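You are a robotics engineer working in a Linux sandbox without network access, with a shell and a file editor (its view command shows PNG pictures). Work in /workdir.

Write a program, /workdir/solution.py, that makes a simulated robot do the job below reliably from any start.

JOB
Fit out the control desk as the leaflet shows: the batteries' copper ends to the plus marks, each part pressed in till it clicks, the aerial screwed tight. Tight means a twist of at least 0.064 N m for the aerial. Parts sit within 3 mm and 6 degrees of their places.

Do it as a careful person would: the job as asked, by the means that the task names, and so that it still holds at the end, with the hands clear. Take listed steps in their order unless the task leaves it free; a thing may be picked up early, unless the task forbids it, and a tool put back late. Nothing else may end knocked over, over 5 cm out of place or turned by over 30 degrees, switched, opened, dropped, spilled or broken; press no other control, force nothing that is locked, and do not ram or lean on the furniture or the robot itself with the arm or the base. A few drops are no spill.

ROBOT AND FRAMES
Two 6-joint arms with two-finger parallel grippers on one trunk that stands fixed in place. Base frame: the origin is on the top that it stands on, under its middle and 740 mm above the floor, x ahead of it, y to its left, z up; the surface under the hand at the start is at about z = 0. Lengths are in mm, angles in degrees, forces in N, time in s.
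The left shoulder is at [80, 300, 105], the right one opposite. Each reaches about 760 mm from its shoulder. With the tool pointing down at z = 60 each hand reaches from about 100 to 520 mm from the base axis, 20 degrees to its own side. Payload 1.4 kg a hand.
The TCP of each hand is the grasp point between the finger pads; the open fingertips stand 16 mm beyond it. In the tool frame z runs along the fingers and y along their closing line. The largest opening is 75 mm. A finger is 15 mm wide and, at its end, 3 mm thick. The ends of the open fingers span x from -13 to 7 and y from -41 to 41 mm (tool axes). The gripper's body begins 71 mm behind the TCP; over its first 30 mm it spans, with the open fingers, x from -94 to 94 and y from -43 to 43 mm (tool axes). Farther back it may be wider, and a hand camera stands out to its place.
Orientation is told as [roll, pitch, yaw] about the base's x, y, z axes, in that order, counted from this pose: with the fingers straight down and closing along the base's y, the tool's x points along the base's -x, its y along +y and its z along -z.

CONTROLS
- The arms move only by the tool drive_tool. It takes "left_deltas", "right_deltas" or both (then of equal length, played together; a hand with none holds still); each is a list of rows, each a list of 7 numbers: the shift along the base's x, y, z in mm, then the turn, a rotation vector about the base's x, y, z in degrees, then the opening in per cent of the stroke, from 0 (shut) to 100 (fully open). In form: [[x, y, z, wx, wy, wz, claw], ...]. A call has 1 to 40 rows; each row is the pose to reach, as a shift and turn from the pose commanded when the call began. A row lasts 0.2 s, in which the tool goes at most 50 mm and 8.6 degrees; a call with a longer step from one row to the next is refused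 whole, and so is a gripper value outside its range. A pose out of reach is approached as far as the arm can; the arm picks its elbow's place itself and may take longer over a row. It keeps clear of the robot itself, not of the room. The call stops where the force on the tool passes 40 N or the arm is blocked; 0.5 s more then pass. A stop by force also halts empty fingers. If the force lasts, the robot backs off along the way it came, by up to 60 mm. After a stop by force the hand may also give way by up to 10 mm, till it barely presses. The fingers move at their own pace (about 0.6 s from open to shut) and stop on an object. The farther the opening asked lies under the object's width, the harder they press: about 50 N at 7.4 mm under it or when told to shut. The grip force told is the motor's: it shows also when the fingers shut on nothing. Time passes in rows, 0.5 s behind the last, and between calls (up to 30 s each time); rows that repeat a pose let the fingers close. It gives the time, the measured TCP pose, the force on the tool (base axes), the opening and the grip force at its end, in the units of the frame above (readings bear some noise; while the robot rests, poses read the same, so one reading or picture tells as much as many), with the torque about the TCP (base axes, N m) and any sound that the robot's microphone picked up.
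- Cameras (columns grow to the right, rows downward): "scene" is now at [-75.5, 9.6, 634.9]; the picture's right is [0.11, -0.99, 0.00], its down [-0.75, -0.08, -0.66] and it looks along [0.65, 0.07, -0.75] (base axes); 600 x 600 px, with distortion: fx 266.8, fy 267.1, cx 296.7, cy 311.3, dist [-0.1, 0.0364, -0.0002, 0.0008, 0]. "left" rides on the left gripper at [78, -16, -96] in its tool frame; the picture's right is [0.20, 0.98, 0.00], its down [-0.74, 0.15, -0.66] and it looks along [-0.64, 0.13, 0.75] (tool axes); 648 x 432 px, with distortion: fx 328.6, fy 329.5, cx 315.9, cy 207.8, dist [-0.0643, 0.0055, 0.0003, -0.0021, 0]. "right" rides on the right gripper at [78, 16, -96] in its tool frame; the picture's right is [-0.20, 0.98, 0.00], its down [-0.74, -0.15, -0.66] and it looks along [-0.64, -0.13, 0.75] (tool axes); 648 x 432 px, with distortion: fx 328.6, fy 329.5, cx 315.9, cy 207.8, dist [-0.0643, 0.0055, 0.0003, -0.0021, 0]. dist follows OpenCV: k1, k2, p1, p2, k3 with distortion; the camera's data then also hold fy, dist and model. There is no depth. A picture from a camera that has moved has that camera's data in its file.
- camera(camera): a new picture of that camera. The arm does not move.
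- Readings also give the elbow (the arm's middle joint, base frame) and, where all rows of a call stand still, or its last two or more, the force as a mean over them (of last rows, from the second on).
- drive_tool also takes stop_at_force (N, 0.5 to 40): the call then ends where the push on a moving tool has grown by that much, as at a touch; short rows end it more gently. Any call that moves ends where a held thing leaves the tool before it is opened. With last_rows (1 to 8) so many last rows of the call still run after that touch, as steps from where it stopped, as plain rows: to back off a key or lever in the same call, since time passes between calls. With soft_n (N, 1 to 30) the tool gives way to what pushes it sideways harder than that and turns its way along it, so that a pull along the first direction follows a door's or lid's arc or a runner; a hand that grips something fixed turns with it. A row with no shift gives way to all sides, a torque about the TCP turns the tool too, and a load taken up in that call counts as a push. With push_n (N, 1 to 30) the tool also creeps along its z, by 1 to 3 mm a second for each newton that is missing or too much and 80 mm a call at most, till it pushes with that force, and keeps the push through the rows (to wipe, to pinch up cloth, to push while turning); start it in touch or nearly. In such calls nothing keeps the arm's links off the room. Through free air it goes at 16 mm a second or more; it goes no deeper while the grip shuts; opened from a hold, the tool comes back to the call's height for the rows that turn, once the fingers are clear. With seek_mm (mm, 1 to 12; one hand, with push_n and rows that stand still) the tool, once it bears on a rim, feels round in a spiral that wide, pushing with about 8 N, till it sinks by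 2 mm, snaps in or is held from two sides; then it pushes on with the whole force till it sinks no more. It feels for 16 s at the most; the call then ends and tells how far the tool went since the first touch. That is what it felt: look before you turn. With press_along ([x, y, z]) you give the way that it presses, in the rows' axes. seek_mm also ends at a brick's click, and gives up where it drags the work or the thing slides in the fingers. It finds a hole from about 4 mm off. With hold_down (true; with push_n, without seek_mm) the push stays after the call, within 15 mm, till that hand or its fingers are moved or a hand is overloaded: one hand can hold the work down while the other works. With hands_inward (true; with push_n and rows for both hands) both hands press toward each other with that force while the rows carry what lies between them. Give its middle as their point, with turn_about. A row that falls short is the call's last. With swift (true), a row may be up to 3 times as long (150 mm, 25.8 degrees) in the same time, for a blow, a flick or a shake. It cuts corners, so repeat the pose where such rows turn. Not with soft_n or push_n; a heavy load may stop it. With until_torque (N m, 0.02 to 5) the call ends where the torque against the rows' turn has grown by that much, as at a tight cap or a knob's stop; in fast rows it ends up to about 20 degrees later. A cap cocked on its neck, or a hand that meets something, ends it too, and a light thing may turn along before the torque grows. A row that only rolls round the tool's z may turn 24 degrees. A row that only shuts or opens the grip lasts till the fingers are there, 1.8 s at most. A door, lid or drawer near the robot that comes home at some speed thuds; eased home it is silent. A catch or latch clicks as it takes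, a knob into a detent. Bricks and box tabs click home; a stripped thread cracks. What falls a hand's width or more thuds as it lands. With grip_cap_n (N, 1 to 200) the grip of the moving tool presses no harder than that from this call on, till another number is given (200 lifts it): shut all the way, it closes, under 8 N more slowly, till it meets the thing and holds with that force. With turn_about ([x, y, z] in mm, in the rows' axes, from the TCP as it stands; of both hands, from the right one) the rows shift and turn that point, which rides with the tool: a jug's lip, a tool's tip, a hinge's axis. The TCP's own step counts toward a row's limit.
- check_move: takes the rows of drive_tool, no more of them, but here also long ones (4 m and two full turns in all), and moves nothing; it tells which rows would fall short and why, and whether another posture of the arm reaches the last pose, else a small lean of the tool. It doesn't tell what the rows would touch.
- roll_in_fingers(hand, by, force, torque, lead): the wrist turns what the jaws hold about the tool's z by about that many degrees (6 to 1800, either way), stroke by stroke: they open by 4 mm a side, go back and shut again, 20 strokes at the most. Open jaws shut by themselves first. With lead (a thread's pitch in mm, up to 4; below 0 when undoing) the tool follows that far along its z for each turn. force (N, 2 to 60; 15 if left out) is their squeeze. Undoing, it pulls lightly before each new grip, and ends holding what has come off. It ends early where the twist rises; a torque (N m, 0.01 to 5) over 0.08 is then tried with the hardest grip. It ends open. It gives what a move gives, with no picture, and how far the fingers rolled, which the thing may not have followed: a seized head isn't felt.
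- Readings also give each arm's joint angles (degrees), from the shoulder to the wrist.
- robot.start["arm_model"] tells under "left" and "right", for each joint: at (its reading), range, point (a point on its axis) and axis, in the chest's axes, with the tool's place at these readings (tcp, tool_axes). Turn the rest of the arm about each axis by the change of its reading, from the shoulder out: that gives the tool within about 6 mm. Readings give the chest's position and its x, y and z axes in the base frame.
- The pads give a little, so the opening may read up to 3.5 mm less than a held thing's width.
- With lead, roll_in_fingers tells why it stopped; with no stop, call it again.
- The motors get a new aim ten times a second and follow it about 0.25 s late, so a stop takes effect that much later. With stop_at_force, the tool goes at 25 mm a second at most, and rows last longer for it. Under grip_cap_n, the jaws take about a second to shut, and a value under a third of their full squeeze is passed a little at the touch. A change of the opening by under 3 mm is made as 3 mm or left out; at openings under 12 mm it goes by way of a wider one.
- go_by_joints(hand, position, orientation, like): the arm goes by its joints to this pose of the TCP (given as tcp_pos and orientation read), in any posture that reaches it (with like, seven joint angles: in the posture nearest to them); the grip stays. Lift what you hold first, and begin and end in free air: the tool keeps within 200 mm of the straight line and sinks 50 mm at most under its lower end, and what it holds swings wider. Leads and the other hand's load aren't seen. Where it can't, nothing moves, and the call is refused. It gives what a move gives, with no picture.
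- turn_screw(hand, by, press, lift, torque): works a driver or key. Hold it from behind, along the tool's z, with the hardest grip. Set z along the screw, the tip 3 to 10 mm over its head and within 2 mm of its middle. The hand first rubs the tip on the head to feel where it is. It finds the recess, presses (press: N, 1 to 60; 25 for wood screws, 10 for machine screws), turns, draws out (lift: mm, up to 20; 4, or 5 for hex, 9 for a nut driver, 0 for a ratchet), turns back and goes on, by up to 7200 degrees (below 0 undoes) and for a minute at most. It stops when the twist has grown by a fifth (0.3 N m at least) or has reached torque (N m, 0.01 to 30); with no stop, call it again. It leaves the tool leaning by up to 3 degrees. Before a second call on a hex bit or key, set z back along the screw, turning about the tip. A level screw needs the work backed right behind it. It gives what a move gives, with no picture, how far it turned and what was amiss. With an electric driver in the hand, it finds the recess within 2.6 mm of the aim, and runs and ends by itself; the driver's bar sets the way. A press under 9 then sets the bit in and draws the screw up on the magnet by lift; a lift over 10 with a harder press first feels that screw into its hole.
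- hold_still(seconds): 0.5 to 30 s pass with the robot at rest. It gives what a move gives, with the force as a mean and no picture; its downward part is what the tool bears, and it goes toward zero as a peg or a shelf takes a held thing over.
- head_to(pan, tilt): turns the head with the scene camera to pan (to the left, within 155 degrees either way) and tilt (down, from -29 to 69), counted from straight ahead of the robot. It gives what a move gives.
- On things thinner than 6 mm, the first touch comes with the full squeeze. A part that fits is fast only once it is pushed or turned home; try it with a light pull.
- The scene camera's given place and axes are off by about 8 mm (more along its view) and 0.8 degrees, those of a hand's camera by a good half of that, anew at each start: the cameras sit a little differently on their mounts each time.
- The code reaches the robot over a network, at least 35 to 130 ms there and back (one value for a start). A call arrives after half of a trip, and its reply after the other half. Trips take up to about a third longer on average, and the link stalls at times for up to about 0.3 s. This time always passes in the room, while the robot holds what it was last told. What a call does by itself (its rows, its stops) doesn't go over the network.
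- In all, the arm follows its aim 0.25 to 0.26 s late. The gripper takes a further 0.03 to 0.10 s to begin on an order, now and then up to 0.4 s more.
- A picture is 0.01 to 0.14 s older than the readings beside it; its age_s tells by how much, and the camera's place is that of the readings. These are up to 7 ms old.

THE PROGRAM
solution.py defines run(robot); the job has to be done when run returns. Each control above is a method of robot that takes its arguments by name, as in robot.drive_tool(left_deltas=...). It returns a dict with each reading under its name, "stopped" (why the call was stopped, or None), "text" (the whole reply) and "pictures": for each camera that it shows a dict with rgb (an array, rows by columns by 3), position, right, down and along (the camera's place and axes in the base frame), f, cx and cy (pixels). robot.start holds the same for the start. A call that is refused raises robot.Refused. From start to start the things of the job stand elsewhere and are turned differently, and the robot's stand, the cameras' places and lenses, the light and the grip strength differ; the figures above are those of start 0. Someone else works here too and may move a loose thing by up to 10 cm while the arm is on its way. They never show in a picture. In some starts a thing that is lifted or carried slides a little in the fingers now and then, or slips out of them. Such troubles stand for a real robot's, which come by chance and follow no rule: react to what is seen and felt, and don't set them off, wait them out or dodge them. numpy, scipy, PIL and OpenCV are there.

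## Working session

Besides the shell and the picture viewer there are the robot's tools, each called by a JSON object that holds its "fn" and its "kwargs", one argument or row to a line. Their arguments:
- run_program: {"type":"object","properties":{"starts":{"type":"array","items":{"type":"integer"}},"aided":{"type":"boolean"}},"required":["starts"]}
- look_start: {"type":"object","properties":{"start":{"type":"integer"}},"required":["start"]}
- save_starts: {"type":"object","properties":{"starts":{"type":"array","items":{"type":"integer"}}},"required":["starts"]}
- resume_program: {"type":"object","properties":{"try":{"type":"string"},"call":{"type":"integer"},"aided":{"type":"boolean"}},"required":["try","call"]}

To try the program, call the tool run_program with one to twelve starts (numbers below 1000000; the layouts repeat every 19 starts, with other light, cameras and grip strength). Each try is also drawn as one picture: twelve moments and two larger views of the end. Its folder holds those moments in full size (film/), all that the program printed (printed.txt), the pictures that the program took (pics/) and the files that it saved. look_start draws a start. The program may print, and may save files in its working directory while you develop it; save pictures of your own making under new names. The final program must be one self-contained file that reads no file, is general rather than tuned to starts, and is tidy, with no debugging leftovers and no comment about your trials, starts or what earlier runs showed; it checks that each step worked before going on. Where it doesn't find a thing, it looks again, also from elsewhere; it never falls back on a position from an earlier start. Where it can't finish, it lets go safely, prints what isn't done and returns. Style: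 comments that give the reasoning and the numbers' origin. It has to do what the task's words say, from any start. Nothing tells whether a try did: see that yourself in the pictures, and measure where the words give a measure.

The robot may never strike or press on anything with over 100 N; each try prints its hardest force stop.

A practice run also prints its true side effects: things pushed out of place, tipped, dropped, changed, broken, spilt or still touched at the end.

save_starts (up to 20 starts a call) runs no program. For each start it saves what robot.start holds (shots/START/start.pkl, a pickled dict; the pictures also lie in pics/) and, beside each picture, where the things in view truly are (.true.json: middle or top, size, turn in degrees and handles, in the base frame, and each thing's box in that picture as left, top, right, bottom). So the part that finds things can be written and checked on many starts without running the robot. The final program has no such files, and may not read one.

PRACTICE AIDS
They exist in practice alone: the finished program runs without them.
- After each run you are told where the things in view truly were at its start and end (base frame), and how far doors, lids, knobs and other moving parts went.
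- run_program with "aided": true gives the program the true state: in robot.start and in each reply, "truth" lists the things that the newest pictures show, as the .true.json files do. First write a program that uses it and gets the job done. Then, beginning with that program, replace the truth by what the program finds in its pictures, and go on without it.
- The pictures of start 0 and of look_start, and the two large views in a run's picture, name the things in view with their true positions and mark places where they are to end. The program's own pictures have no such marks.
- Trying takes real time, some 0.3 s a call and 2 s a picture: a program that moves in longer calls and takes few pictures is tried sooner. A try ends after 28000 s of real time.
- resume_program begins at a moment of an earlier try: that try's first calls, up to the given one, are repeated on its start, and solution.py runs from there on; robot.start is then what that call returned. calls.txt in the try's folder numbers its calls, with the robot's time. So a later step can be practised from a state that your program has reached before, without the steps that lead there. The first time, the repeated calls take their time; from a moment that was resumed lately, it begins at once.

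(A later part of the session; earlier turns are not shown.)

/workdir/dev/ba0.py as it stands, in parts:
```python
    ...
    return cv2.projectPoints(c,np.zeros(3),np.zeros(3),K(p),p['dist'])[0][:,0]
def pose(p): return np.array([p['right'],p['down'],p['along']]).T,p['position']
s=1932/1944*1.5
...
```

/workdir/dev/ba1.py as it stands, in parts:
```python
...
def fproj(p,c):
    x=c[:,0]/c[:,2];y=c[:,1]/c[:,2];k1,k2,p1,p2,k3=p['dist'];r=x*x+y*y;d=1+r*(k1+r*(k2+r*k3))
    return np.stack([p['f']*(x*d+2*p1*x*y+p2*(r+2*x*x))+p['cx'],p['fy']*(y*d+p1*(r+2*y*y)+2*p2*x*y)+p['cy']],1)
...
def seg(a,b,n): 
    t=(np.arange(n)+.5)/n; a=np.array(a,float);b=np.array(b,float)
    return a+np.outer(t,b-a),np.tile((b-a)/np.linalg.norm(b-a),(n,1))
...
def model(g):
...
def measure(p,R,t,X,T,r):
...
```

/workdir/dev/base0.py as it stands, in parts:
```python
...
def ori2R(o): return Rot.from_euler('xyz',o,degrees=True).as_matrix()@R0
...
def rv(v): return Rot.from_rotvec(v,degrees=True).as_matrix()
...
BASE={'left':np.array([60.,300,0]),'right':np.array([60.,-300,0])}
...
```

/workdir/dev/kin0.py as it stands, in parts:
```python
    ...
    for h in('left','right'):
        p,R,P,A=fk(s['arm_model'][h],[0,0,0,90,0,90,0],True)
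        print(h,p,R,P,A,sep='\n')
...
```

```bash
cd /workdir/dev; cat > fg2.py <<'EOF'
from ba1 import *
from scipy.sparse import lil_matrix
tm=np.array([78.14,-16.33,-96.5]);Rm=np.array([[.2028,.9793,0],[-.7384,.153,-.6568],[-.6431,.1332,.7541]]).T
u,_,vt=np.linalg.svd(Rm);Rm=u@vt
sets=[]
def mir(p):
    return dict(p,rgb=p['rgb'][:,::-1].copy(),cx=647-p['cx'],dist=p['dist']*[1,1,1,-1,1])
for i in range(19):
    s=pickle.load(open(f'../shots/{i}/start.pkl','rb'))
    for h in BASE: sets.append([(s['pictures'][h] if h=='left' else mir(s['pictures'][h]),75.)])
for run in('006_start6','006_start18','006_start25'):
    log=pickle.load(open(f'../runs/{run}/log.pkl','rb'))
    for h in BASE:
        L=[]
        for n,k,r in log:
            if n!='camera': last=r
            elif k['camera']==h and last[h+'_tcp_pos'][2]>250: L.append((r['pictures'][h] if h=='left' else mir(r['pictures'][h]),last[h+'_gripper_width']))
        sets.append(L[:4])
del log
F0=dict(xf=5.2,ty=2.3,ky=7.7,kz=-10,sy=24,sz=-50,ay=24.7,az=-61,by=24.5,bz=-68,ux0=-5.5,ux1=-19,uz1=-8,ux2=-62,uy2=0,ay2=24.7,az2=-61,rx=-10,rz=-70,iy=0,iy2=2)
def fm(g,w):
    g=type('g',(),g);L=[]
    def sg(a,b,n,t0=.1,t1=.9):
        a=np.array(a,float);b=np.array(b,float);L.append(seg(a+(b-a)*t0,a+(b-a)*t1,n))
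    for s in(-1,1):
        V=lambda x,y,z:[x,s*(y+w/2),z]
        sg(V(g.xf,g.ty,16),V(g.xf,g.ky,g.kz),10,.08,.8);sg(V(g.xf,g.ky,g.kz),V(g.xf,g.sy,g.sz),14,.15,.85)
        if s<0:
            sg(V(g.xf,g.ay,g.az),V(g.xf-20,g.ay2,g.az2),8 ,.15,.7)
            sg(V(g.xf,g.sy,g.sz),V(g.xf,g.ay,g.az),4,.45,.9)
        else: sg(V(g.xf,g.sy,g.sz),V(g.xf,g.by,g.bz),6,.3,.9)
        if s>0 or w>50:
            sg(V(g.ux0,0,16),V(g.ux1,0,g.uz1),8);sg(V(g.ux1,0,g.uz1),V(g.ux2,g.uy2,-55),14,.1,.85)
        elif w<25: sg(V(g.xf,g.iy,16),V(g.xf,g.iy2,-50),14,.05,.9)
        sg(V(g.xf,0,16),V(g.xf,g.ty,16),1,.3,.7)
        if s>0: sg(V(g.xf,0,16),V(g.ux0,0,16),4,.2,.8)
    if w>70: sg([g.rx,-22,g.rz],[g.rx,2,g.rz],10)
    return np.vstack([a for a,b in L]),np.vstack([b for a,b in L])
def init(p,w,g):
    X,T=fm(g,w);im=cv2.GaussianBlur(np.sqrt(p['rgb'].astype('f4').mean(2)),(0,0),2.);gx=cv2.Sobel(im,-1,1,0);gy=cv2.Sobel(im,-1,0,1);mg=np.hypot(gx,gy)+2;gx/=mg;gy/=mg
    D=np.stack(np.meshgrid(*[np.arange(-12,12.1,1.)]*2,np.arange(-16,16.1,2)),-1).reshape(-1,3)
    c=(X-tm)@Rm;uv=fproj(p,c);d=fproj(p,c+T@Rm*.2)-uv;d/=np.linalg.norm(d,axis=1)[:,None]
    uv=np.clip(fproj(p,(c[None]-D[:,None]).reshape(-1,3))+.5,0,[647,431]).astype(int).reshape(len(D),-1,2)
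    sc=((gx[uv[...,1],uv[...,0]]*d[:,1]-gy[uv[...,1],uv[...,0]]*d[:,0])**2).sum(1)
    return Rm@D[sc.argmax()]
g=dict(F0);keys=list(g)
C=np.array([np.r_[0,0,0,init(*L[0],g)] for L in sets])
for r in(7,5,3,2,2,1.5):
    M=[[measure(p,rv(c[:3])@Rm,tm+c[3:],*fm(g,w),r) for p,w in L] for L,c in zip(sets,C)]
    def f(x,sp=False):
        gg=dict(zip(keys,x));c=x[len(keys):].reshape(-1,6);o=[];mods={}
        for L,ci,ml in zip(sets,c,M):
            R=rv(ci[:3])@Rm
            for (p,w),m in zip(L,ml):
                if w not in mods: mods[w]=fm(gg,w)[0]
            o.append(np.concatenate([(((fproj(p,(mods[w]-tm-ci[3:])@R)-m[1])*m[2]).sum(1))[m[0]] for (p,w),m in zip(L,ml)]+[ci*np.array([.5,.5,.5,.03,.03,.03])]))
        if sp: return [len(a) for a in o]
        return np.concatenate(o+[(x[:len(keys)]-[F0[k] for k in keys])*.05])
    x=np.r_[[g[k] for k in keys],C.ravel()];n=f(x,True);S=lil_matrix((sum(n)+len(keys),len(x)));S[:,:len(keys)]=1;a=0
    for j,k in enumerate(n): S[a:a+k,len(keys)+6*j:len(keys)+6*j+6]=1;a+=k
    s=least_squares(f,x,loss='cauchy',f_scale=r/4,max_nfev=25,jac_sparsity=S,x_scale='jac')
    g=dict(zip(keys,s.x));C=s.x[len(keys):].reshape(-1,6)
    print(r,np.median(abs(s.fun)),np.mean(abs(s.fun)<.5))
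print({k:round(float(v),2) for k,v in g.items()});print(C.mean(0),C.std(0));print(C[[12,13,36,37,-6,-5,-4,-3,-2,-1]])
ims=[]
for j,k in((0,0),(5,0),(-4,0),(-4,3)):
    p,w=sets[j][k];im=cv2.resize(p['rgb'][:,:,::-1],None,fx=1.5,fy=1.5);c=C[j]
    for u in fproj(p,(fm(g,w)[0]-tm-c[3:])@rv(c[:3])@Rm): cv2.circle(im,tuple(np.round((u+.5)*1.5-.5).astype(int)),1,(0,0,255),-1)
    ims.append(im[180:,60:920])
cv2.imwrite('../v/a.png',np.vstack([np.hstack(ims[:2]),np.hstack(ims[2:])]))
EOF
time python3 fg2.py
```

```text
7 0.41357208928770106 0.572644467672092
5 0.305113803148053 0.6841067637245981
3 0.2613456071778515 0.7435655994978029
2 0.1946942552665365 0.80890603085554
2 0.1682521504590187 0.8316344463971881
1.5 0.1235856288923514 0.8738491674828599
{'xf': 5.51, 'ty': 2.67, 'ky': 7.6, 'kz': -11.87, 'sy': 23.74, 'sz': -50.42, 'ay': 25.74, 'az': -60.94, 'by': 22.97, 'bz': -59.86, 'ux0': -5.12, 'ux1': -20.27, 'uz1': -1.71, 'ux2': -69.23, 'uy2': 3.65, 'ay2': 24.56, 'az2': -62.1, 'rx': -8.41, 'rz': -69.3, 'iy': -0.73, 'iy2': 2.95}
[ 0.11  0.04 -0.   -1.13 -0.15  0.07] [0.22 0.14 0.12 3.4  2.7  3.91]
[[ 0.1   0.06 -0.03 -5.37  0.95  8.36]
 [ 0.49  0.12 -0.08  2.43 -3.94 -0.09]
 [-0.14 -0.07  0.03 -0.71 -2.93 -6.19]
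 [ 0.29 -0.02 -0.18 -2.54 -4.38  1.08]
 [ 0.13  0.04 -0.03 -5.41  1.03  8.64]
 [ 0.43 -0.01 -0.11  2.64 -4.15 -0.05]
 [ 0.    0.05  0.24 -0.61 -2.33 -6.48]
 [ 0.38 -0.18 -0.3  -2.28 -4.59  1.32]
 [ 0.31 -0.04 -0.24 -6.12  4.98  4.56]
 [-0.15 -0.17 -0.03  3.54 -1.87 -0.17]]
real	1m40.708s
user	1m35.477s
sys	0m5.159s
```

View /workdir/v/a.png

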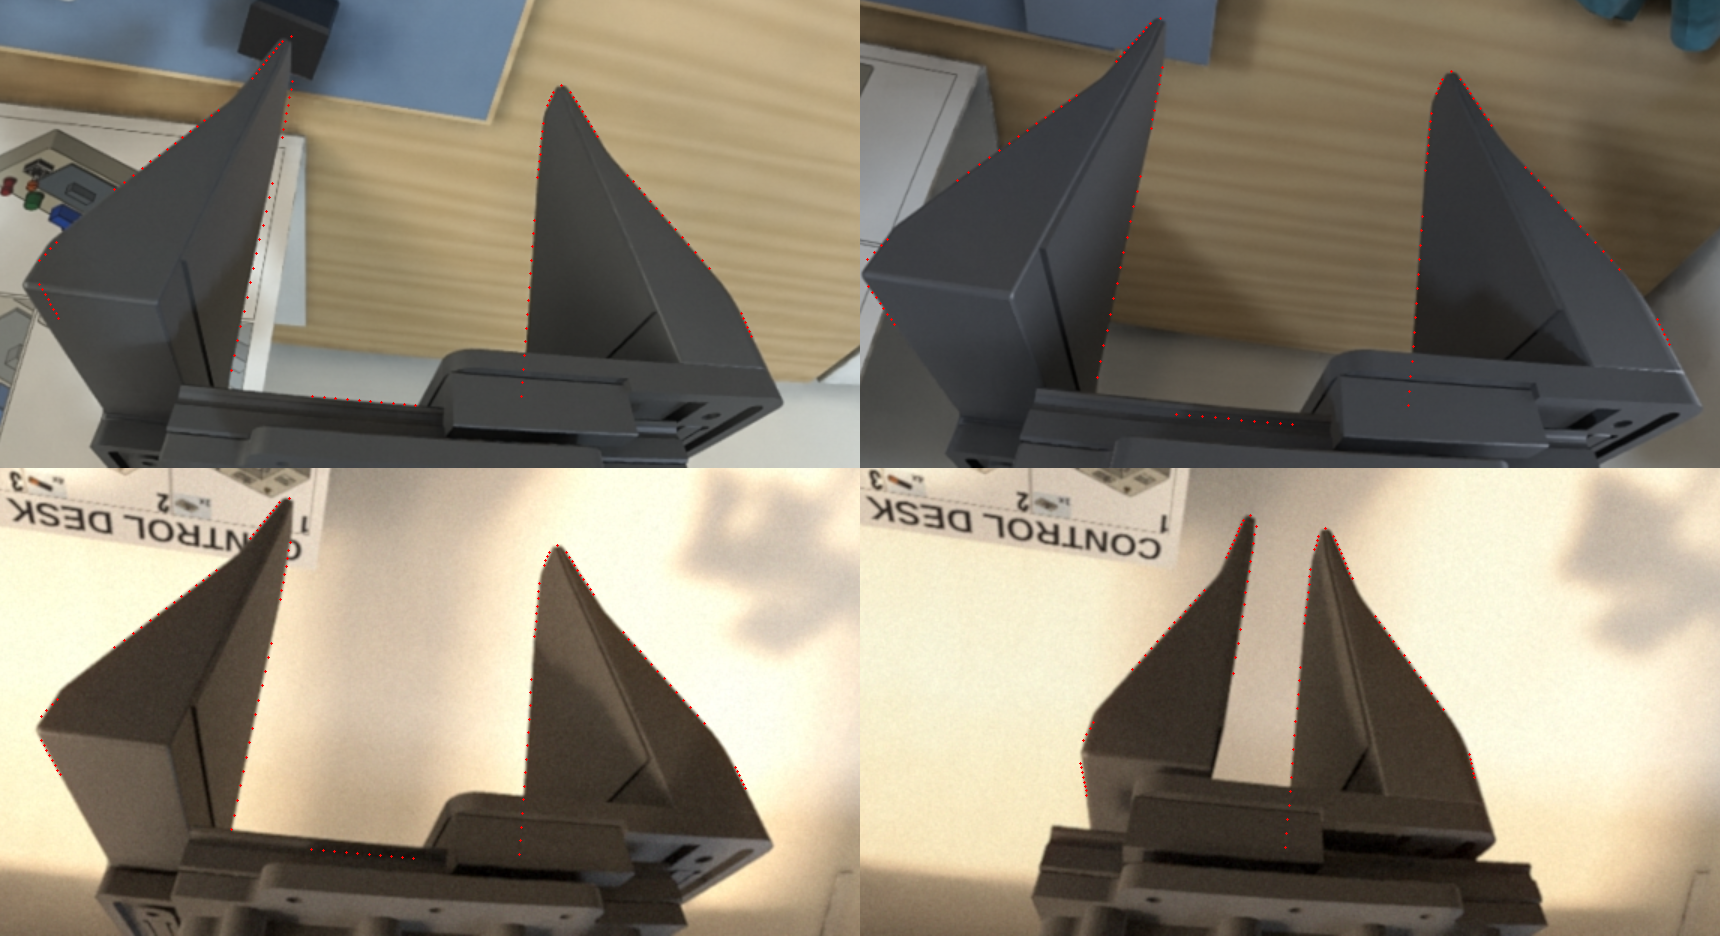

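```bash
mkdir -p /workdir/src; cd /workdir/src; cat > 10_geometry.py <<'EOF'
import itertools
from functools import cached_property

import cv2
import numpy as np
from scipy.spatial import ConvexHull
from scipy.spatial.transform import Rotation

cv2.setNumThreads(1)

# ---------------------------------------------------------------------------
# Poses (4 x 4 matrices, mm and degrees; most helpers take stacks of them)
# ---------------------------------------------------------------------------

UP = np.array([0.0, 0.0, 1.0])


def shift(x=0.0, y=0.0, z=0.0):
    x, y, z = np.broadcast_arrays(x, y, z)
    pose = np.tile(np.eye(4), x.shape + (1, 1))
    pose[..., :3, 3] = np.stack([x, y, z], -1)
    return pose


def _turn(angle, i, j):
    angle = np.radians(np.asarray(angle, float))
    pose = np.tile(np.eye(4), angle.shape + (1, 1))
    pose[..., i, i] = pose[..., j, j] = np.cos(angle)
    pose[..., j, i] = np.sin(angle)
    pose[..., i, j] = -np.sin(angle)
    return pose


def rot_x(angle):
    return _turn(angle, 1, 2)


def rot_y(angle):
    return _turn(angle, 2, 0)


def rot_z(angle):
    return _turn(angle, 0, 1)


def inverse(pose):
    out = np.zeros_like(pose)
    out[..., :3, :3] = np.swapaxes(pose[..., :3, :3], -1, -2)
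    out[..., :3, 3] = -np.einsum("...ij,...j->...i", out[..., :3, :3], pose[..., :3, 3])
    out[..., 3, 3] = 1.0
    return out


def apply(pose, points):
    """Points (n, 3) carried by a pose, or by each pose of a stack."""
    return np.asarray(points, float) @ np.swapaxes(pose[..., :3, :3], -1, -2) + pose[..., None, :3, 3]


def nudged(pose, step):
    """The pose shifted by step[:3] and turned about its own origin by the rotation vector step[3:]."""
    out = pose.copy()
    out[:3, :3] = Rotation.from_rotvec(step[3:], degrees=True).as_matrix() @ pose[:3, :3]
    out[:3, 3] += step[:3]
    return out


def gap(start, end):
    """The step that nudges start onto end."""
    turn = Rotation.from_matrix(end[:3, :3] @ start[:3, :3].T).as_rotvec(degrees=True)
    return np.r_[end[:3, 3] - start[:3, 3], turn]


def apart(a, b):
    """Distance and angle between two poses."""
    step = gap(a, b)
    return norm(step[:3]), norm(step[3:])


def norm(vectors):
    return np.linalg.norm(vectors, axis=-1)


def unit(vectors):
    return vectors / (norm(vectors)[..., None] + 1e-12)


def heading(vector):
    return np.degrees(np.arctan2(vector[1], vector[0]))


def angle_between(a, b):
    return np.degrees(np.arccos(np.clip(np.sum(unit(a) * unit(b), -1), -1, 1)))


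def grid(*axes):
    """All combinations of the given values, one array an axis."""
    return [a.ravel() for a in np.meshgrid(*axes, indexing="ij")]


# ---------------------------------------------------------------------------
# Arm kinematics. The lengths are those of robot.start["arm_model"]. The joints
# are counted alike for both arms: base yaw, shoulder, elbow, wrist pitch, wrist
# yaw, roll, with all but the elbow at zero when the tool points straight ahead.
# ---------------------------------------------------------------------------

SIDE = {"left": 1, "right": -1}
BASE = {hand: np.array([60.0, 300.0 * side, 0.0]) for hand, side in SIDE.items()}
SHOULDER = (20.0, 105.0)
UPPER_ARM = 264.0
FOREARM = (245.0, 60.0)
WRIST = 74.0
TOOL_OFFSET = (44.0, 0.0, 166.3)  # the TCP lies 44 mm beside the roll axis
JOINT_MIN = np.array([-148.0, -88.0, 2.0, -88.0, -88.0, -118.0])
JOINT_MAX = np.array([148.0, 118.0, 175.0, 88.0, 88.0, 118.0])
TOOL_DOWN = rot_y(180)  # the tool's axes at orientation [0, 0, 0]


def link_frames(hand, q):
    """Frames at the shoulder, the elbow, the two wrist joints and the TCP."""
    q = np.moveaxis(np.asarray(q, float), -1, 0)
    shoulder = shift(*BASE[hand]) @ rot_z(q[0]) @ shift(SHOULDER[0], 0, SHOULDER[1]) @ rot_y(q[1])
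    elbow = shoulder @ shift(z=UPPER_ARM) @ rot_y(q[2] - 90)
    pitch = elbow @ shift(FOREARM[0], 0, FOREARM[1]) @ rot_y(q[3])
    yaw = pitch @ shift(WRIST) @ rot_z(q[4])
    return shoulder, elbow, pitch, yaw, yaw @ rot_x(q[5]) @ rot_y(90) @ shift(*TOOL_OFFSET)


def forward(hand, q):
    return link_frames(hand, q)[-1]


def solve(hand, pose):
    """Joint angles (elbow up) for a tool pose; NaN where the arm is too short."""
    wrist = pose[..., :3, 3] - pose[..., :3, :3] @ TOOL_OFFSET - BASE[hand]
    swing = np.degrees(np.arctan2(wrist[..., 1], wrist[..., 0]))
    local = rot_z(-swing) @ pose @ rot_y(-90)
    yaw = np.degrees(np.arcsin(np.clip(local[..., 1, 0], -1, 1)))
    pitch = np.degrees(np.arctan2(-local[..., 2, 0], local[..., 0, 0]))
    rest = rot_z(-yaw) @ rot_y(-pitch) @ local
    roll = np.degrees(np.arctan2(rest[..., 2, 1], rest[..., 1, 1]))
    out = norm(wrist[..., :2]) - WRIST * np.cos(np.radians(pitch)) - SHOULDER[0]
    high = wrist[..., 2] + WRIST * np.sin(np.radians(pitch)) - SHOULDER[1]
    span = np.hypot(out, high)
    cosine = (UPPER_ARM**2 + span**2 - np.hypot(*FOREARM) ** 2) / (2 * UPPER_ARM * span)
    lean = np.pi / 2 - np.arctan2(high, out) - np.arccos(np.where(abs(cosine) <= 1, cosine, np.nan))
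    slope = np.degrees(np.arctan2(FOREARM[1], FOREARM[0])
                       - np.arctan2(high - UPPER_ARM * np.cos(lean), out - UPPER_ARM * np.sin(lean)))
    lean = np.degrees(lean)
    return np.stack([swing, lean, slope - lean + 90, pitch - slope, yaw, roll], -1)


def joint_room(q):
    """Degrees left to the nearest joint stop; negative where the pose can't be reached."""
    return np.nan_to_num(np.minimum(q - JOINT_MIN, JOINT_MAX - q).min(-1), nan=-99.0)
EOF
cat > 20_shapes.py <<'EOF'


# ---------------------------------------------------------------------------
# Shapes: everything that is looked for is a union of convex, one-coloured solids
# ---------------------------------------------------------------------------


class Solid:
    """The convex hull of some corners, with points sampled along its edges."""

    def __init__(self, corners, colour, spacing=2.0):
        self.corners, self.colour = np.array(corners, float), colour
        hull = ConvexHull(self.corners)
        self.planes = np.unique(hull.equations.round(5), axis=0)
        samples = []
        for face, neighbours in enumerate(hull.neighbors):
            for opposite, other in enumerate(neighbours):
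                normals = hull.equations[[face, other], :3]
                if other > face and normals[0] @ normals[1] < 0.9999:
                    a, b = self.corners[np.delete(hull.simplices[face], opposite)]
                    count = max(1, round(norm(b - a) / spacing))
                    samples += [(a + (b - a) * (k + 0.5) / count, unit(b - a), *normals) for k in range(count)]
        self.samples = np.array(samples)  # point, direction, the two faces' normals

    def crossing(self, origins, directions, skin):
        """Where each ray enters and leaves the solid, grown by skin (enters > leaves: a miss)."""
        height = origins @ self.planes[:, :3].T + self.planes[:, 3] - skin
        rate = directions @ self.planes[:, :3].T
        at = -height / np.where(abs(rate) < 1e-9, 1e-9, rate)
        inward = rate <= -1e-9
        return np.where(inward, at, -np.inf).max(1), np.where(inward, np.inf, at).min(1)


def block(x, y, z, colour):
    return Solid(list(itertools.product(x, y, z)), colour)


def lathed(profile, colour, centre=(0.0, 0.0), sides=24):
    """A convex solid turned about a vertical axis from (height, radius) pairs."""
    angles = np.arange(sides) * 2 * np.pi / sides
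    return Solid([(centre[0] + r * np.cos(a), centre[1] + r * np.sin(a), z) for z, r in profile for a in angles], colour)


def hidden_by(solids, pose, points, eye, skin):
    """Which points the solids hide from the eye."""
    back = inverse(pose)
    points, eye = apply(back, points), apply(back, [eye])
    hidden = np.zeros(len(points), bool)
    for solid in solids:
        enters, leaves = solid.crossing(points, eye - points, skin)
        hidden |= (enters < leaves) & (leaves > 0) & (enters < 1)
    return hidden


class Edges:
    """Edge points of a model, in its own frame, as seen from one place.

    outward points from the side that has the named colour to the side that hasn't.
    """

    def __init__(self, points, along, outward, colours):
        self.points, self.along, self.outward = points, along, outward
        self.colours = np.broadcast_to(colours, len(points))

    def __getitem__(self, chosen):
        return Edges(self.points[chosen], self.along[chosen], self.outward[chosen], self.colours[chosen])

    @staticmethod
    def joined(parts):
        return Edges(*[np.concatenate([getattr(p, name) for p in parts])
                       for name in ("points", "along", "outward", "colours")])

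    @staticmethod
    def line(a, b, outward, colour, spacing, margin=0.0):
        a, b = np.array(a, float), np.array(b, float)
        a, b = a + unit(b - a) * margin, b - unit(b - a) * margin
        count = max(1, round(norm(b - a) / spacing))
        points = a + np.outer((np.arange(count) + 0.5) / count, b - a)
        return Edges(points, np.tile(unit(b - a), (count, 1)), np.tile(np.array(outward, float), (count, 1)), colour)

    @staticmethod
    def rectangle(centre, half, colour, spacing, margin=1.5):
        corners = np.array(centre) + np.array([[-1, -1, 0], [1, -1, 0], [1, 1, 0], [-1, 1, 0]]) * [*half, 0]
        return Edges.joined([Edges.line(a, b, np.cross(unit(b - a), UP), colour, spacing, margin)
                             for a, b in zip(corners, np.roll(corners, -1, 0))])

    @staticmethod
    def circle(centre, radius, colour, count):
        outward = rot_z(np.arange(count) * 360 / count)[:, :3, 0]
        return Edges(np.array(centre) + radius * outward, np.cross(UP, outward), outward, colour)
EOF
cat > 30_vision.py <<'EOF'


# ---------------------------------------------------------------------------
# Pictures, and fitting a model's edges to them
# ---------------------------------------------------------------------------


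class View:
    """One picture with its lens, the camera's best known pose and what is known to block it."""

    def __init__(self, picture, pose=None, balance=(1.0, 1.0, 1.0)):
        self.picture = picture
        self.told = np.eye(4)
        self.told[:3] = np.array([picture[k] for k in ("right", "down", "along", "position")]).T
        self.told[:3, :3] = Rotation.from_matrix(self.told[:3, :3]).as_matrix()
        self.pose = self.told if pose is None else pose
        self.balance = np.array(balance, np.float32)
        self.size = np.array(picture["rgb"].shape[1::-1])
        self.focal = np.array([picture["f"], picture.get("fy", picture["f"])])
        self.centre = np.array([picture["cx"], picture["cy"]])
        self.distortion = np.array(picture.get("dist", np.zeros(5)), float)
        self.blocked = np.zeros(self.size[::-1], np.uint8)  # pixels covered by the hand
        self.blockers = []  # (solids, pose) of other things in the way

    @property
    def eye(self):
        return self.pose[:3, 3]

    @cached_property
    def rgb(self):
        """White-balanced, slightly smoothed against grain, and scaled so that the picture's light parts are 1."""
        rgb = cv2.GaussianBlur(self.picture["rgb"].astype(np.float32), (0, 0), 0.7) * self.balance
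        return rgb / np.float32(np.percentile(rgb[::8, ::8].max(2), 80))

    def project(self, points):
        local = (points - self.eye) @ self.pose[:3, :3]
        depth = np.maximum(local[..., 2], 1.0)
        x, y = local[..., 0] / depth, local[..., 1] / depth
        k1, k2, p1, p2, k3 = self.distortion
        r = np.minimum(x * x + y * y, 3.0)  # the polynomial only holds a little way past the corners
        radial = 1 + r * (k1 + r * (k2 + r * k3))
        return np.stack([x * radial + 2 * p1 * x * y + p2 * (r + 2 * x * x),
                         y * radial + 2 * p2 * x * y + p1 * (r + 2 * y * y)], -1) * self.focal + self.centre

    def rays(self, pixels):
        lens = np.array([[self.focal[0], 0, self.centre[0]], [0, self.focal[1], self.centre[1]], [0, 0, 1]])
        flat = cv2.undistortPoints(np.array(pixels, float).reshape(-1, 1, 2), lens, self.distortion)[:, 0]
        return unit(np.c_[flat, np.ones(len(flat))] @ self.pose[:3, :3].T)

    def on_plane(self, pixels, z):
        """Where the pixels' rays meet the level plane at height z."""
        rays = self.rays(pixels)
        return self.eye + rays * ((z - self.eye[2]) / np.minimum(rays[:, 2], -1e-3))[:, None]

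    def lookup(self, image, pixels):
        """The image's values at the nearest pixels."""
        index = np.clip(pixels + 0.5, 0, self.size - 1).astype(np.intp)
        return image[index[..., 1], index[..., 0]]

    def shows(self, pixels):
        """Which pixels lie in the picture and aren't covered by the hand."""
        return ((pixels > 3) & (pixels < self.size - 4)).all(-1) & (self.lookup(self.blocked, pixels) == 0)

    def cover(self, solids, pose, margin):
        """Marks the solids' outline, grown by margin pixels, as blocked."""
        mask = np.zeros_like(self.blocked)
        for solid in solids:
            outline = self.project(apply(pose, np.r_[solid.corners, solid.samples[::4, 0]]))
            cv2.fillConvexPoly(mask, cv2.convexHull(np.clip(outline, -2000, 2000).round().astype(np.int32)), 1)
        self.blocked |= cv2.dilate(mask, np.ones((2 * margin + 1,) * 2, np.uint8))

    def edges_of(self, model, pose):
        """The model's edges that should show here: world points, pixels, outward normals and colours."""
        edges = model.edges(apply(inverse(pose), [self.eye])[0])
        points = apply(pose, edges.points)
        pixels = self.project(points)
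        along = self.project(apply(pose, edges.points + 0.1 * edges.along)) - pixels
        outward = self.project(apply(pose, edges.points + 0.1 * edges.outward)) - pixels
        normals = unit(along[:, ::-1] * [1, -1])
        normals *= np.where(np.sum(normals * outward, 1) < 0, -1, 1)[:, None]
        shown = self.shows(pixels)
        for solids, where in self.blockers:
            shown[shown] = ~hidden_by(solids, where, points[shown], self.eye, 1.0)
        return points[shown], pixels[shown], normals[shown], edges.colours[shown]

    def nearest_edges(self, pixels, normals, colours, reach):
        """Along each normal, the offset in pixels to the likeliest edge within reach, and how clear it is."""
        offsets = np.arange(-reach - 2.0, reach + 2.01, 0.5)
        line = pixels[:, None] + normals[:, None] * offsets[:, None]
        sideways = (normals[:, ::-1] * [1, -1])[:, None]
        profile = sum(cv2.remap(self.rgb, (line + k * sideways).astype(np.float32), None, cv2.INTER_LINEAR,
                                borderMode=cv2.BORDER_REPLICATE) for k in (-1.2, 0, 1.2)) / 3
        change = norm(profile[:, 5:-3] - profile[:, 3:-5])
        contrast = change / np.sqrt(profile[:, 4:-4].mean(2) + 0.05)
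        offsets, rank = offsets[4:-4], np.sqrt(contrast)
        for colour in set(colours):
            chosen = colours == colour
            rank[chosen] *= edge_likeness(profile[chosen, :-8], profile[chosen, 8:], colour)
        peak = (change[:, 1:-1] >= change[:, :-2]) & (change[:, 1:-1] >= change[:, 2:])
        best = 1 + np.argmax(rank[:, 1:-1] * peak * np.exp(-0.7 * (offsets[1:-1] / reach) ** 2), 1)
        row = np.arange(len(best))
        a, b, c = change[row, best - 1], change[row, best], change[row, best + 1]
        found = offsets[best] + np.clip(0.25 * (a - c) / np.minimum(a - 2 * b + c, -1e-6), -0.25, 0.25)
        clear = ramp(rank[row, best], 0.10, 0.20) * peak[row, best - 1]
        return found, clear * self.shows(pixels + normals * found[:, None])


def ramp(value, zero, one):
    return np.clip((value - zero) / (one - zero), 0, 1)


def edge_likeness(inside, outside, colour):
    """How well the colours on the two sides of an edge suit the rim of a thing of this colour."""
    if colour == "any":
        return 1.0
    if colour == "darker":
        return 0.3 + 0.7 * (outside.sum(-1) > inside.sum(-1))
    own, other = likeness(inside, colour), likeness(outside, colour)
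    return 0.3 + 0.7 * ramp(own - other, 0.0, 0.5)


class Fit:
    """A fitted pose, the share and the number of its edge points that were found, and its certainty."""

    def __init__(self, pose, share=0.0, count=0.0, information=None):
        self.pose, self.share, self.count, self.information = pose, share, count, information


EDGE_NOISE = 0.8  # px; more than the scatter, as neighbouring edge points err alike


def fit(model, pose, views, spread, reaches=(6, 3, 2), prior=None):
    """Moves the model until its edges lie on the pictures' edges (robust Gauss-Newton).

    spread: how far the pose may stray from the prior (the starting pose if left out), either
    six standard deviations (shift, turn; base axes) or an information matrix.
    """
    prior = pose if prior is None else prior
    trust = np.diag(1.0 / np.square(spread)) if np.ndim(spread) == 1 else spread
    result = Fit(pose)
    for reach in reaches:
        slopes, misses, weights = [], [], []
        for view in views:
            points, pixels, normals, colours = view.edges_of(model, pose)
            if len(points) == 0:
                continue
            found, clear = view.nearest_edges(pixels, normals, colours, reach)
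            slope = np.stack([np.sum((view.project(points + 0.1 * axis) - pixels) * normals, 1) / 0.1
                              for axis in np.eye(3)], 1)
            slopes.append(np.c_[slope, np.radians(np.cross(points - pose[:3, 3], slope))])
            misses.append(found)
            weights.append(clear)
        if not slopes:
            return Fit(pose)
        slopes, misses, clear = np.concatenate(slopes), np.concatenate(misses), np.concatenate(weights)
        step, pull = np.zeros(6), trust @ gap(pose, prior)
        for scale in np.array([1.0, 0.6, 0.4, 0.25, 0.25]) * reach:
            weights = clear / (1 + ((misses - slopes @ step) / scale) ** 2) ** 2 / EDGE_NOISE**2
            information = slopes.T @ (slopes * weights[:, None])
            step = np.linalg.solve(information + trust, slopes.T @ (weights * misses) + pull)
        pose = nudged(pose, step)
        count = np.sum(clear * ramp(abs(misses - slopes @ step), 1.2, 0.6))
        result = Fit(pose, count / len(clear), count, information)
    return result


def edge_scores(view, pixels, normals, blur):
    """For stacks of edge pixels: how strongly the picture has edges there that run the same way."""
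    grey = cv2.GaussianBlur(np.sqrt(view.rgb.mean(2)), (0, 0), blur)
    slope = np.dstack([cv2.Sobel(grey, -1, 1, 0), cv2.Sobel(grey, -1, 0, 1)])
    slope /= norm(slope)[..., None] + 0.08 / blur
    return (np.sum(view.lookup(slope, pixels) * normals, -1) ** 2 * view.shows(pixels)).sum(-1)
EOF
python3 - <<'EOF'
import sys;sys.path.insert(0,'/workdir/dev')
from base0 import *
for run in('006_start6','006_start18'):
  log=pickle.load(open(f'/workdir/runs/{run}/log.pkl','rb'));acc={'left':[],'right':[]}
  for n,k,r in log:
    if n!='camera': last=r;continue
    h=k['camera'];p=r['pictures'][h];R=ori2R(last[h+'_orientation'])
    acc[h].append(np.r_[R.T@(p['position']-last[h+'_tcp_pos']),R.T@p['along']*100,R.T@p['right']*100])
  np.set_printoptions(precision=2)
  for h in acc: print(np.mean(acc[h],0),np.std(acc[h],0))
  s=log[0][2]
  for h in acc:
    p=s['pictures'][h];R=ori2R(s[h+'_orientation']);print('start',R.T@(p['position']-s[h+'_tcp_pos']),p['f'],p['cx'],p['cy'],p['dist'])
EOF
```

```text
[ 77.75 -16.32 -96.31 -64.27  13.29  75.45  20.28  97.92   0.02] [0.4  0.54 0.28 0.04 0.06 0.03 0.06 0.02 0.06]
[ 77.84  16.34 -96.15 -64.29 -13.33  75.43 -20.29  97.92   0.01] [0.21 0.56 0.19 0.04 0.09 0.04 0.07 0.01 0.07]
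start [ 77.67 -16.68 -96.81] 328.6 315.9 207.8 [-0.06  0.01  0.   -0.    0.  ]
start [ 77.96  16.54 -96.75] 328.6 315.9 207.8 [-0.06  0.01  0.   -0.    0.  ]
[ 78.62 -16.09 -96.84 -64.27  13.34  75.44  20.3   97.92  -0.02] [0.26 0.53 0.22 0.05 0.07 0.05 0.05 0.01 0.08]
[ 78.55  15.88 -96.52 -64.29 -13.29  75.43 -20.29  97.92  -0.04] [0.26 0.54 0.15 0.08 0.06 0.06 0.07 0.02 0.07]
start [ 79.06 -15.77 -96.6 ] 328.6 315.9 207.8 [-0.06  0.01  0.   -0.    0.  ]
start [ 78.64  15.74 -96.13] 328.6 315.9 207.8 [-0.06  0.01  0.   -0.    0.  ]
```

```bash
cd /workdir/src; cat > 25_colours.py <<'EOF'


# ---------------------------------------------------------------------------
# Colours
# ---------------------------------------------------------------------------


def likeness(rgb, colour):
    """0..1: how much white-balanced pixels look like one of the things' colours."""
    red, green, blue = np.moveaxis(np.log(rgb + 0.03), -1, 0)
    warm, cool = red - green, blue - green
    if colour == "red":
        return ramp(warm, 0.3, 0.6) * ramp(cool, -0.6, -0.3)
    if colour == "pale":
        return ramp(abs(blue - red), 0.35, 0.2) * ramp(rgb.mean(-1), 0.45, 0.6)
    raise KeyError(colour)
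EOF
cat > 40_hand.py <<'EOF'


# ---------------------------------------------------------------------------
# The hand as its own camera sees it (tool frame; the right hand is the left's mirror image)
# ---------------------------------------------------------------------------

OPEN = 75.0
TIP = 16.0  # the fingertips lie this far beyond the TCP
FRONT = 6.4  # x of the fingers' flat side, which faces the camera

# A finger's outline as (x, distance from its pad, z), triangulated from pictures at several openings.
FINGER_OUTER = [(FRONT, 2.7, TIP), (FRONT, 7.6, -11.9), (FRONT, 23.7, -50.4)]
FINGER_BACK = [(-4.2, 0.0, TIP), (-19.4, 0.0, -1.7), (-68.3, 3.6, -55.0)]


def nominal_mount(hand):
    """The hand camera's pose in the tool frame, as the robot reports it."""
    side = SIDE[hand]
    mount = shift(78.2, -16.3 * side, -96.5)
    axes = [[0.2029 * side, 0.9792, 0.0], [-0.7386, 0.153 * side, -0.6568], [-0.6428, 0.1331 * side, 0.7544]]
    mount[:3, :3] = Rotation.from_matrix(np.transpose(axes)).as_matrix()
    return mount


def finger_points(points, side, width):
    return (np.array(points, float) + [0, width / 2, 0]) * [1, side, 1]


class FingerOutline:
    """The open fingers' outline: it tells how the camera really sits on its mount."""

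    def __init__(self, hand, width):
        lines = []
        for side in (-1, 1):
            outer, back = finger_points(FINGER_OUTER, side, width), finger_points(FINGER_BACK, side, width)
            for a, b, outward, part in ((outer[0], outer[1], [0, side, 0], 0.8), (outer[1], outer[2], [0, side, 0], 0.85),
                                        (back[0], back[1], [-1, 0, 1], 0.9), (back[1], back[2], [-1, 0, 1], 0.6)):
                lines.append(Edges.line(a + 0.12 * (b - a), a + part * (b - a), outward, "darker", 2.0))
            tip = finger_points([(FRONT, 0, TIP)], side, width)[0]
            if side == SIDE[hand]:  # only the finger farther from the camera shows its tip's end
                lines.append(Edges.line(tip, back[0], [0, 0, 1], "darker", 1.2, 2.0))
        self.outline = Edges.joined(lines)

    def edges(self, eye):
        return self.outline


FINGER_SOLIDS = {
    side: [Solid(finger_points(corners, side, 0.0), "dark", 8.0) for corners in (
        [(FRONT, 0, TIP), (FRONT, 0, -12), *FINGER_OUTER[:2], *FINGER_BACK[:2], (-4.2, 2.7, TIP), (-28, 0, -12), (-28, 7.6, -12)],
        [(FRONT, 0, -12), (-28, 0, -12), (-28, 7.6, -12), *FINGER_OUTER[1:], (FRONT, 0, -70), (FRONT, 26, -62),
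         (FRONT, 26, -70), (-70, 0, -55), (-70, 24, -55)])]
    for side in (-1, 1)}
HAND_RAIL = [block((-40, 7), (-66, 66), (-72, -59), "dark")]


def cover_hand(view, tool, width):
    for side, solids in FINGER_SOLIDS.items():
        view.cover(solids, tool @ shift(y=side * width / 2), 3)
    view.cover(HAND_RAIL, tool, 3)


def find_mount(hand, pictures):
    """The camera's true pose on the hand, from pictures with open fingers.

    Averaging them blurs the backgrounds away and leaves the fingers sharp.
    """
    view = View(dict(pictures[0], rgb=np.mean([p["rgb"] for p in pictures], 0)), nominal_mount(hand))
    model = FingerOutline(hand, OPEN)
    # Mounts are off by some 4 mm (more along the view) and 0.5 degrees.
    across, along = np.arange(-12, 12.1, 1.2), np.arange(-18, 18.1, 3.0)
    steps = np.stack(grid(across, across, along), 1) @ view.pose[:3, :3].T
    points, _, normals, _ = view.edges_of(model, np.eye(4))
    scores = edge_scores(view, view.project(points + steps[:, None]), normals, 2.0)
    fits = [fit(model, shift(*steps[k]), [view], [8, 8, 8, 0.2, 0.2, 0.2], (5, 3, 2, 2)) for k in np.argsort(-scores)[:6]]
    best = max(fits, key=lambda f: f.share)
    return inverse(best.pose) @ view.pose, best.share
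EOF
cat > 45_desk.py <<'EOF'


# ---------------------------------------------------------------------------
# The control desk. Its frame: the middle of its top face, x toward KEY and PITCH,
# y toward the row of sockets. Sizes were measured from hand-camera pictures.
# ---------------------------------------------------------------------------

BOARD_TOP = 9.0
DESK_HEIGHT = 34.0
DESK_TOP = BOARD_TOP + DESK_HEIGHT
DESK_HALF = (117.0, 67.0)
BAY, BAY_HALF, BAY_FLOOR = (0.0, -18.0), (59.0, 39.0), -22.0
CRADLES = [(x, y) for y in (-1.0, -35.0) for x in (-28.0, 28.0)]
STICK_POCKETS = [(-89.0, -18.0), (89.0, -18.0)]
AERIAL_STUD, RADIO_POCKET, TRIM_SHAFT, KEY_HOLE = (-88.0, 44.0), (-32.0, 44.0), (32.0, 44.0), (88.0, 44.0)
DESK_BODY = [block((-117, 117), (-67, 67), (-DESK_HEIGHT, -0.5), "pale")]


class DeskOutline:
    """The desk's rims and printed marks."""

    def __init__(self):
        self.bay_covered = False
        self.top = Edges.joined(
            [Edges.rectangle((*centre, 0), (16, 16), "darker", 3.0) for centre in STICK_POCKETS]
            + [Edges.rectangle((*RADIO_POCKET, 0), (22, 11), "darker", 3.0),
               Edges.circle((*KEY_HOLE, 0), 9.3, "red", 24),
               Edges.rectangle((0, 0, 0), DESK_HALF, "any", 6.0, 7.0)])
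        self.bay = Edges.rectangle((*BAY, 0), BAY_HALF, "darker", 4.0)
        self.marks = Edges.joined([Edges.rectangle((*centre, -21.7), (22.9, 5.86), "darker", 4.0) for centre in CRADLES])

    def edges(self, eye):
        if self.bay_covered:
            return self.top
        points = self.marks.points
        at_rim = points + (eye - points) * (-points[:, 2] / (eye[2] - points[:, 2]))[:, None]
        return Edges.joined([self.top, self.bay, self.marks[(abs(at_rim[:, :2] - BAY) < np.array(BAY_HALF) - 1).all(1)]])


def desk_pose(x, y, yaw):
    return shift(x, y, DESK_TOP) @ rot_z(yaw)


def desk_from_above(view):
    """The desk's rough (x, y, yaw) in a wide picture: its pale top with the bay, matched on a plan view."""
    step = 4.0
    xs, ys = np.arange(0, 600, step), np.arange(-440, 440, step)
    x, y = grid(xs, ys)
    pixels = view.project(np.c_[x, y, np.full(len(x), DESK_TOP)])
    plan = (likeness(view.lookup(view.rgb, pixels), "pale") * view.shows(pixels)).reshape(len(xs), -1).astype(np.float32)
    reach = np.arange(-37, 38) * step
    around = np.c_[(*grid(reach, reach), np.zeros(len(reach) ** 2))]
    best = []
    for yaw in np.arange(-180, 180, 4.0):
        local = apply(rot_z(-yaw), around)[:, :2]
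        beyond = (abs(local) - DESK_HALF).max(1)
        top = (beyond < 0) & (abs(local - BAY) > BAY_HALF).any(1)
        template = np.where(top, 1.0, np.where(beyond < 0, -0.2, -0.7 * (beyond < 16)))
        match = cv2.matchTemplate(plan, template.reshape(len(reach), -1).astype(np.float32), cv2.TM_CCORR)
        i, j = np.unravel_index(match.argmax(), match.shape)
        best.append((match[i, j] / top.sum(), xs[i + 37], ys[j + 37], yaw))
    score, x, y, yaw = max(best)
    # The outline looks the same turned by half a turn; the rims inside tell the two apart.
    fits = [fit(DeskOutline(), desk_pose(x, y, yaw + flip), [view], [10, 10, 0.1, 0.1, 0.1, 4], (3, 2, 1.5)) for flip in (0, 180)]
    pose = max(fits, key=lambda f: f.count).pose
    return np.array([pose[0, 3], pose[1, 3], heading(pose[:2, 0])]), score


def search_desk(model, view, pose, span, turn):
    """Fits the desk in a hand's picture where it may be off by span mm and turn degrees."""
    points, _, normals, _ = view.edges_of(model, pose)
    points, normals = points[::2] - pose[:3, 3], normals[::2]
    across = np.arange(-span, span + 0.1, 3.0)
    shifts = np.stack(grid(across, across, [-8.0, 0.0, 8.0]), 1)
    starts = []
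    for yaw in np.arange(-turn, turn + 0.1, 2.5):
        scores = edge_scores(view, view.project(apply(rot_z(yaw), points) + pose[:3, 3] + shifts[:, None]), normals, 2.5)
        starts += [(scores[k], np.r_[shifts[k], 0, 0, yaw]) for k in np.argsort(-scores)[:3]]
    starts.sort(key=lambda s: -s[0])
    return max((fit(model, nudged(pose, step), [view], [10, 10, 10, 4, 4, 4], (10, 7, 4, 3, 2)) for _, step in starts[:6]),
               key=lambda f: f.count)


class Calibration:
    """A Kalman filter for where the hands truly are, fed by their views of the desk.

    The tool's true pose differs from the read one mainly by a steady offset of each joint,
    plus a small shift of the arm's base. The desk's (x, y, yaw) is estimated along with them.
    """

    SLOTS = {"left": slice(0, 9), "right": slice(9, 18)}
    DESK = slice(18, 21)

    def __init__(self):
        self.state = np.zeros(21)
        self.cover = np.diag(np.square([1, 1, 1, 2.5, 2.5, 2.5, 4, 4, 2] * 2 + [1, 1, 1]))

    @property
    def desk(self):
        return desk_pose(*self.state[self.DESK])

    def doubt_desk(self, mm, degrees, guess=None):
        if guess is not None:
            self.state[self.DESK] = guess
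        self.cover[self.DESK, self.DESK] += np.diag(np.square([mm, mm, degrees]))

    def tool(self, hand, q, state=None):
        """The true tool pose at the read joint angles q."""
        own = (self.state if state is None else state)[self.SLOTS[hand]]
        return shift(*own[6:]) @ forward(hand, q + own[:6])

    def joints(self, hand, tool):
        """The joint angles that are read when the tool truly is at this pose."""
        own = self.state[self.SLOTS[hand]]
        return solve(hand, shift(*-own[6:]) @ tool) - own[:6]

    def learn(self, hand, q, seen):
        """Takes in the desk as fitted in a picture that was placed by the present calibration."""
        tool = self.tool(hand, q)

        def miss(state):
            return gap(tool @ inverse(self.tool(hand, q, state)) @ desk_pose(*state[self.DESK]), seen.pose)

        # Steady offsets explain the readings to about 0.6 mm and 0.15 degrees.
        noise = np.linalg.inv(seen.information + 1e-3 * np.eye(6)) + np.diag(np.square([0.7] * 3 + [0.17] * 3))
        state = self.state
        for _ in range(2):
            now = miss(state)
            slope = np.stack([(now - miss(state + 0.01 * e)) / 0.01 for e in np.eye(21)], 1)
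            expected = slope @ self.cover @ slope.T + noise
            innovation = now + slope @ (state - self.state)
            gain = self.cover @ slope.T @ np.linalg.inv(expected)
            state = self.state + gain @ innovation
        surprise = innovation @ np.linalg.solve(expected, innovation)
        self.state, self.cover = state, self.cover - gain @ slope @ self.cover
        return surprise
EOF
cd ..; cat > dev/build.py <<'EOF'
"""build.py [--final] [extra files]: concatenates src/*.py (+ extras) into solution.py; without args writes dev/lib.py only"""
import sys,glob,re
args=sys.argv[1:]
final='--final' in args
src=''.join(open(f).read() for f in sorted(glob.glob('/workdir/src/*.py')))
open('/workdir/dev/lib.py','w').write(src)
if final:
    src=''.join(l for l in src.splitlines(True) if '#DEV' not in l)
    open('/workdir/solution.py','w').write(src)
elif args:
    open('/workdir/solution.py','w').write(src+'\n\n'+open('/workdir/dev/devtools.py').read()+''.join('\n\n'+open(f).read() for f in args if f!='-'))
EOF
python3 dev/build.py; cat > dev/t3.py <<'EOF'
from lib import *
import pickle,json,time
np.set_printoptions(precision=2,suppress=True,linewidth=200)
for i in range(19):
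    s=pickle.load(open(f'../shots/{i}/start.pkl','rb'));t0=time.time()
    d=[t for t in json.load(open(f'../shots/{i}/pics/000_scene.true.json'))['things'] if t['name']=='control desk'][0]
    g,sc=desk_from_above(View(s['pictures']['scene']));t1=time.time()
    m=[find_mount(h,[s['pictures'][h]]) for h in SIDE]
    print(i,g-[*d['centre'][:2],d['yaw']],round(sc,2),*[(gap(nominal_mount(h),a),round(b,2)) for h,(a,b) in zip(SIDE,m)],round(t1-t0,2),round(time.time()-t1,2))
EOF
cd dev; python3 t3.py | sed 's/array//g;s/np.float64//g'
```

```text
0 [ 2.25  3.52 -0.1 ] 0.65 (([ 0.3 , -3.09, -2.51, -0.  , -0.02,  0.02]), (0.95)) (([ 6.58, -0.27, -3.94, -0.17,  0.05,  0.16]), (0.97)) 0.37 1.09
1 [ 4.41 15.95  0.42] 0.7 (([ 2.07,  0.51,  1.31, -0.34, -0.12,  0.02]), (1.0)) (([-5.21, -1.1 ,  3.89, -0.1 ,  0.23,  0.05]), (0.95)) 0.16 0.49
2 [-8.2   0.07  0.41] 0.73 (([ 1.69, -0.21,  5.6 , -0.17,  0.16, -0.06]), (0.97)) (([-7.05,  0.75,  0.87, -0.15,  0.02,  0.09]), (0.96)) 0.16 0.5
3 [ 3.    2.66 -0.76] 0.72 (([-2.01, -2.23, -0.14, -0.09, -0.06, -0.07]), (0.98)) (([-2.87, -0.69,  1.8 , -0.33,  0.02,  0.21]), (0.95)) 0.16 0.51
4 [ 3.84 -4.81 -0.21] 0.65 (([ 1.37, -1.3 ,  0.4 , -0.16, -0.  , -0.07]), (0.98)) (([-3.22, -2.58, 11.11,  0.25,  0.12, -0.09]), (1.0)) 0.16 0.48
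5 [-3.48 -4.62 -0.23] 0.78 (([-3.24,  2.54,  1.49, -0.11,  0.1 , -0.07]), (0.9)) (([-1.38, -1.67,  3.26, -0.08,  0.07,  0.14]), (0.87)) 0.22 0.58
6 [-0.18 -1.44 -0.05] 0.68 (([-4.64,  0.66,  8.33,  0.01,  0.09, -0.11]), (0.94)) (([ 3.22,  4.52, -0.32, -0.31,  0.11,  0.22]), (0.95)) 0.16 0.47
7 [17.37 -6.83  0.84] 0.72 (([ 2.41,  1.9 ,  4.78, -0.11, -0.05, -0.13]), (0.98)) (([ 1.42,  2.37,  1.43,  0.11,  0.02, -0.05]), (0.99)) 0.16 0.46
8 [ 9.6  -6.94 -0.05] 0.58 (([ 0.53, -2.8 , -4.74,  0.11,  0.11, -0.09]), (0.94)) (([-1.73, -2.42,  1.88,  0.05,  0.04, -0.  ]), (0.99)) 0.18 0.5
9 [ 3.29 -2.5  -0.55] 0.68 (([ 4.74, -0.41, -1.73, -0.13,  0.05, -0.05]), (1.0)) (([ 0.85,  2.44, -0.33,  0.13,  0.08, -0.08]), (0.9)) 0.17 0.75
10 [-6.75 -4.88 -0.08] 0.71 (([ 3.39, -1.6 ,  1.67, -0.34,  0.08,  0.05]), (0.99)) (([-4.18, -3.96,  3.02,  0.01, -0.04, -0.03]), (0.95)) 0.17 0.49
11 [ 4.32 -7.29 -0.36] 0.69 (([ 6.2 , -2.68, -9.1 , -0.29,  0.04,  0.01]), (0.88)) (([-4.92, -1.35,  1.22, -0.33,  0.06,  0.2 ]), (0.89)) 0.16 0.49
12 [3.73 8.2  0.87] 0.73 (([ 1.38, -3.58, -2.32, -0.02,  0.04, -0.14]), (0.94)) (([ 1.37,  2.08,  0.39, -0.01,  0.07, -0.08]), (1.0)) 0.27 0.79
13 [ 1.04  9.12 -0.87] 0.61 (([-4.59,  1.14, -1.86,  0.05, -0.1 , -0.16]), (0.97)) (([ 5.45,  2.21, -1.78, -0.34, -0.07,  0.11]), (0.92)) 0.17 0.68
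14 [-8.23 -3.73 -0.04] 0.78 (([ 0.76,  6.6 ,  0.68, -0.24,  0.18,  0.18]), (0.99)) (([-0.93, -2.81,  0.19,  0.52, -0.04, -0.21]), (0.98)) 0.27 0.6
15 [-14.52  -3.37  -0.87] 0.62 (([-3.78,  3.61,  1.56, -0.03,  0.16, -0.08]), (0.86)) (([ 2.45,  0.41,  0.36, -0.15, -0.08,  0.04]), (1.0)) 0.22 0.51
16 [3.18 7.15 0.08] 0.72 (([-0.26, -3.35, -2.23, -0.12, -0.09, -0.06]), (0.97)) (([-1.19, -0.92, -3.08,  0.08, -0.07, -0.07]), (0.96)) 0.18 0.5
17 [-8.35 -4.02 -0.75] 0.74 (([-3.72,  1.38, -1.85, -0.26, -0.17,  0.04]), (1.0)) (([-4.46,  2.95,  1.88,  0.02, -0.17,  0.04]), (0.96)) 0.16 0.47
18 [-102.4  176.8  178.9] 0.58 (([-0.1 , -3.05, -6.41, -0.17,  0.05,  0.  ]), (0.96)) (([-2.05,  4.49,  2.22, -0.23, -0.07,  0.27]), (0.95)) 0.16 0.5
```

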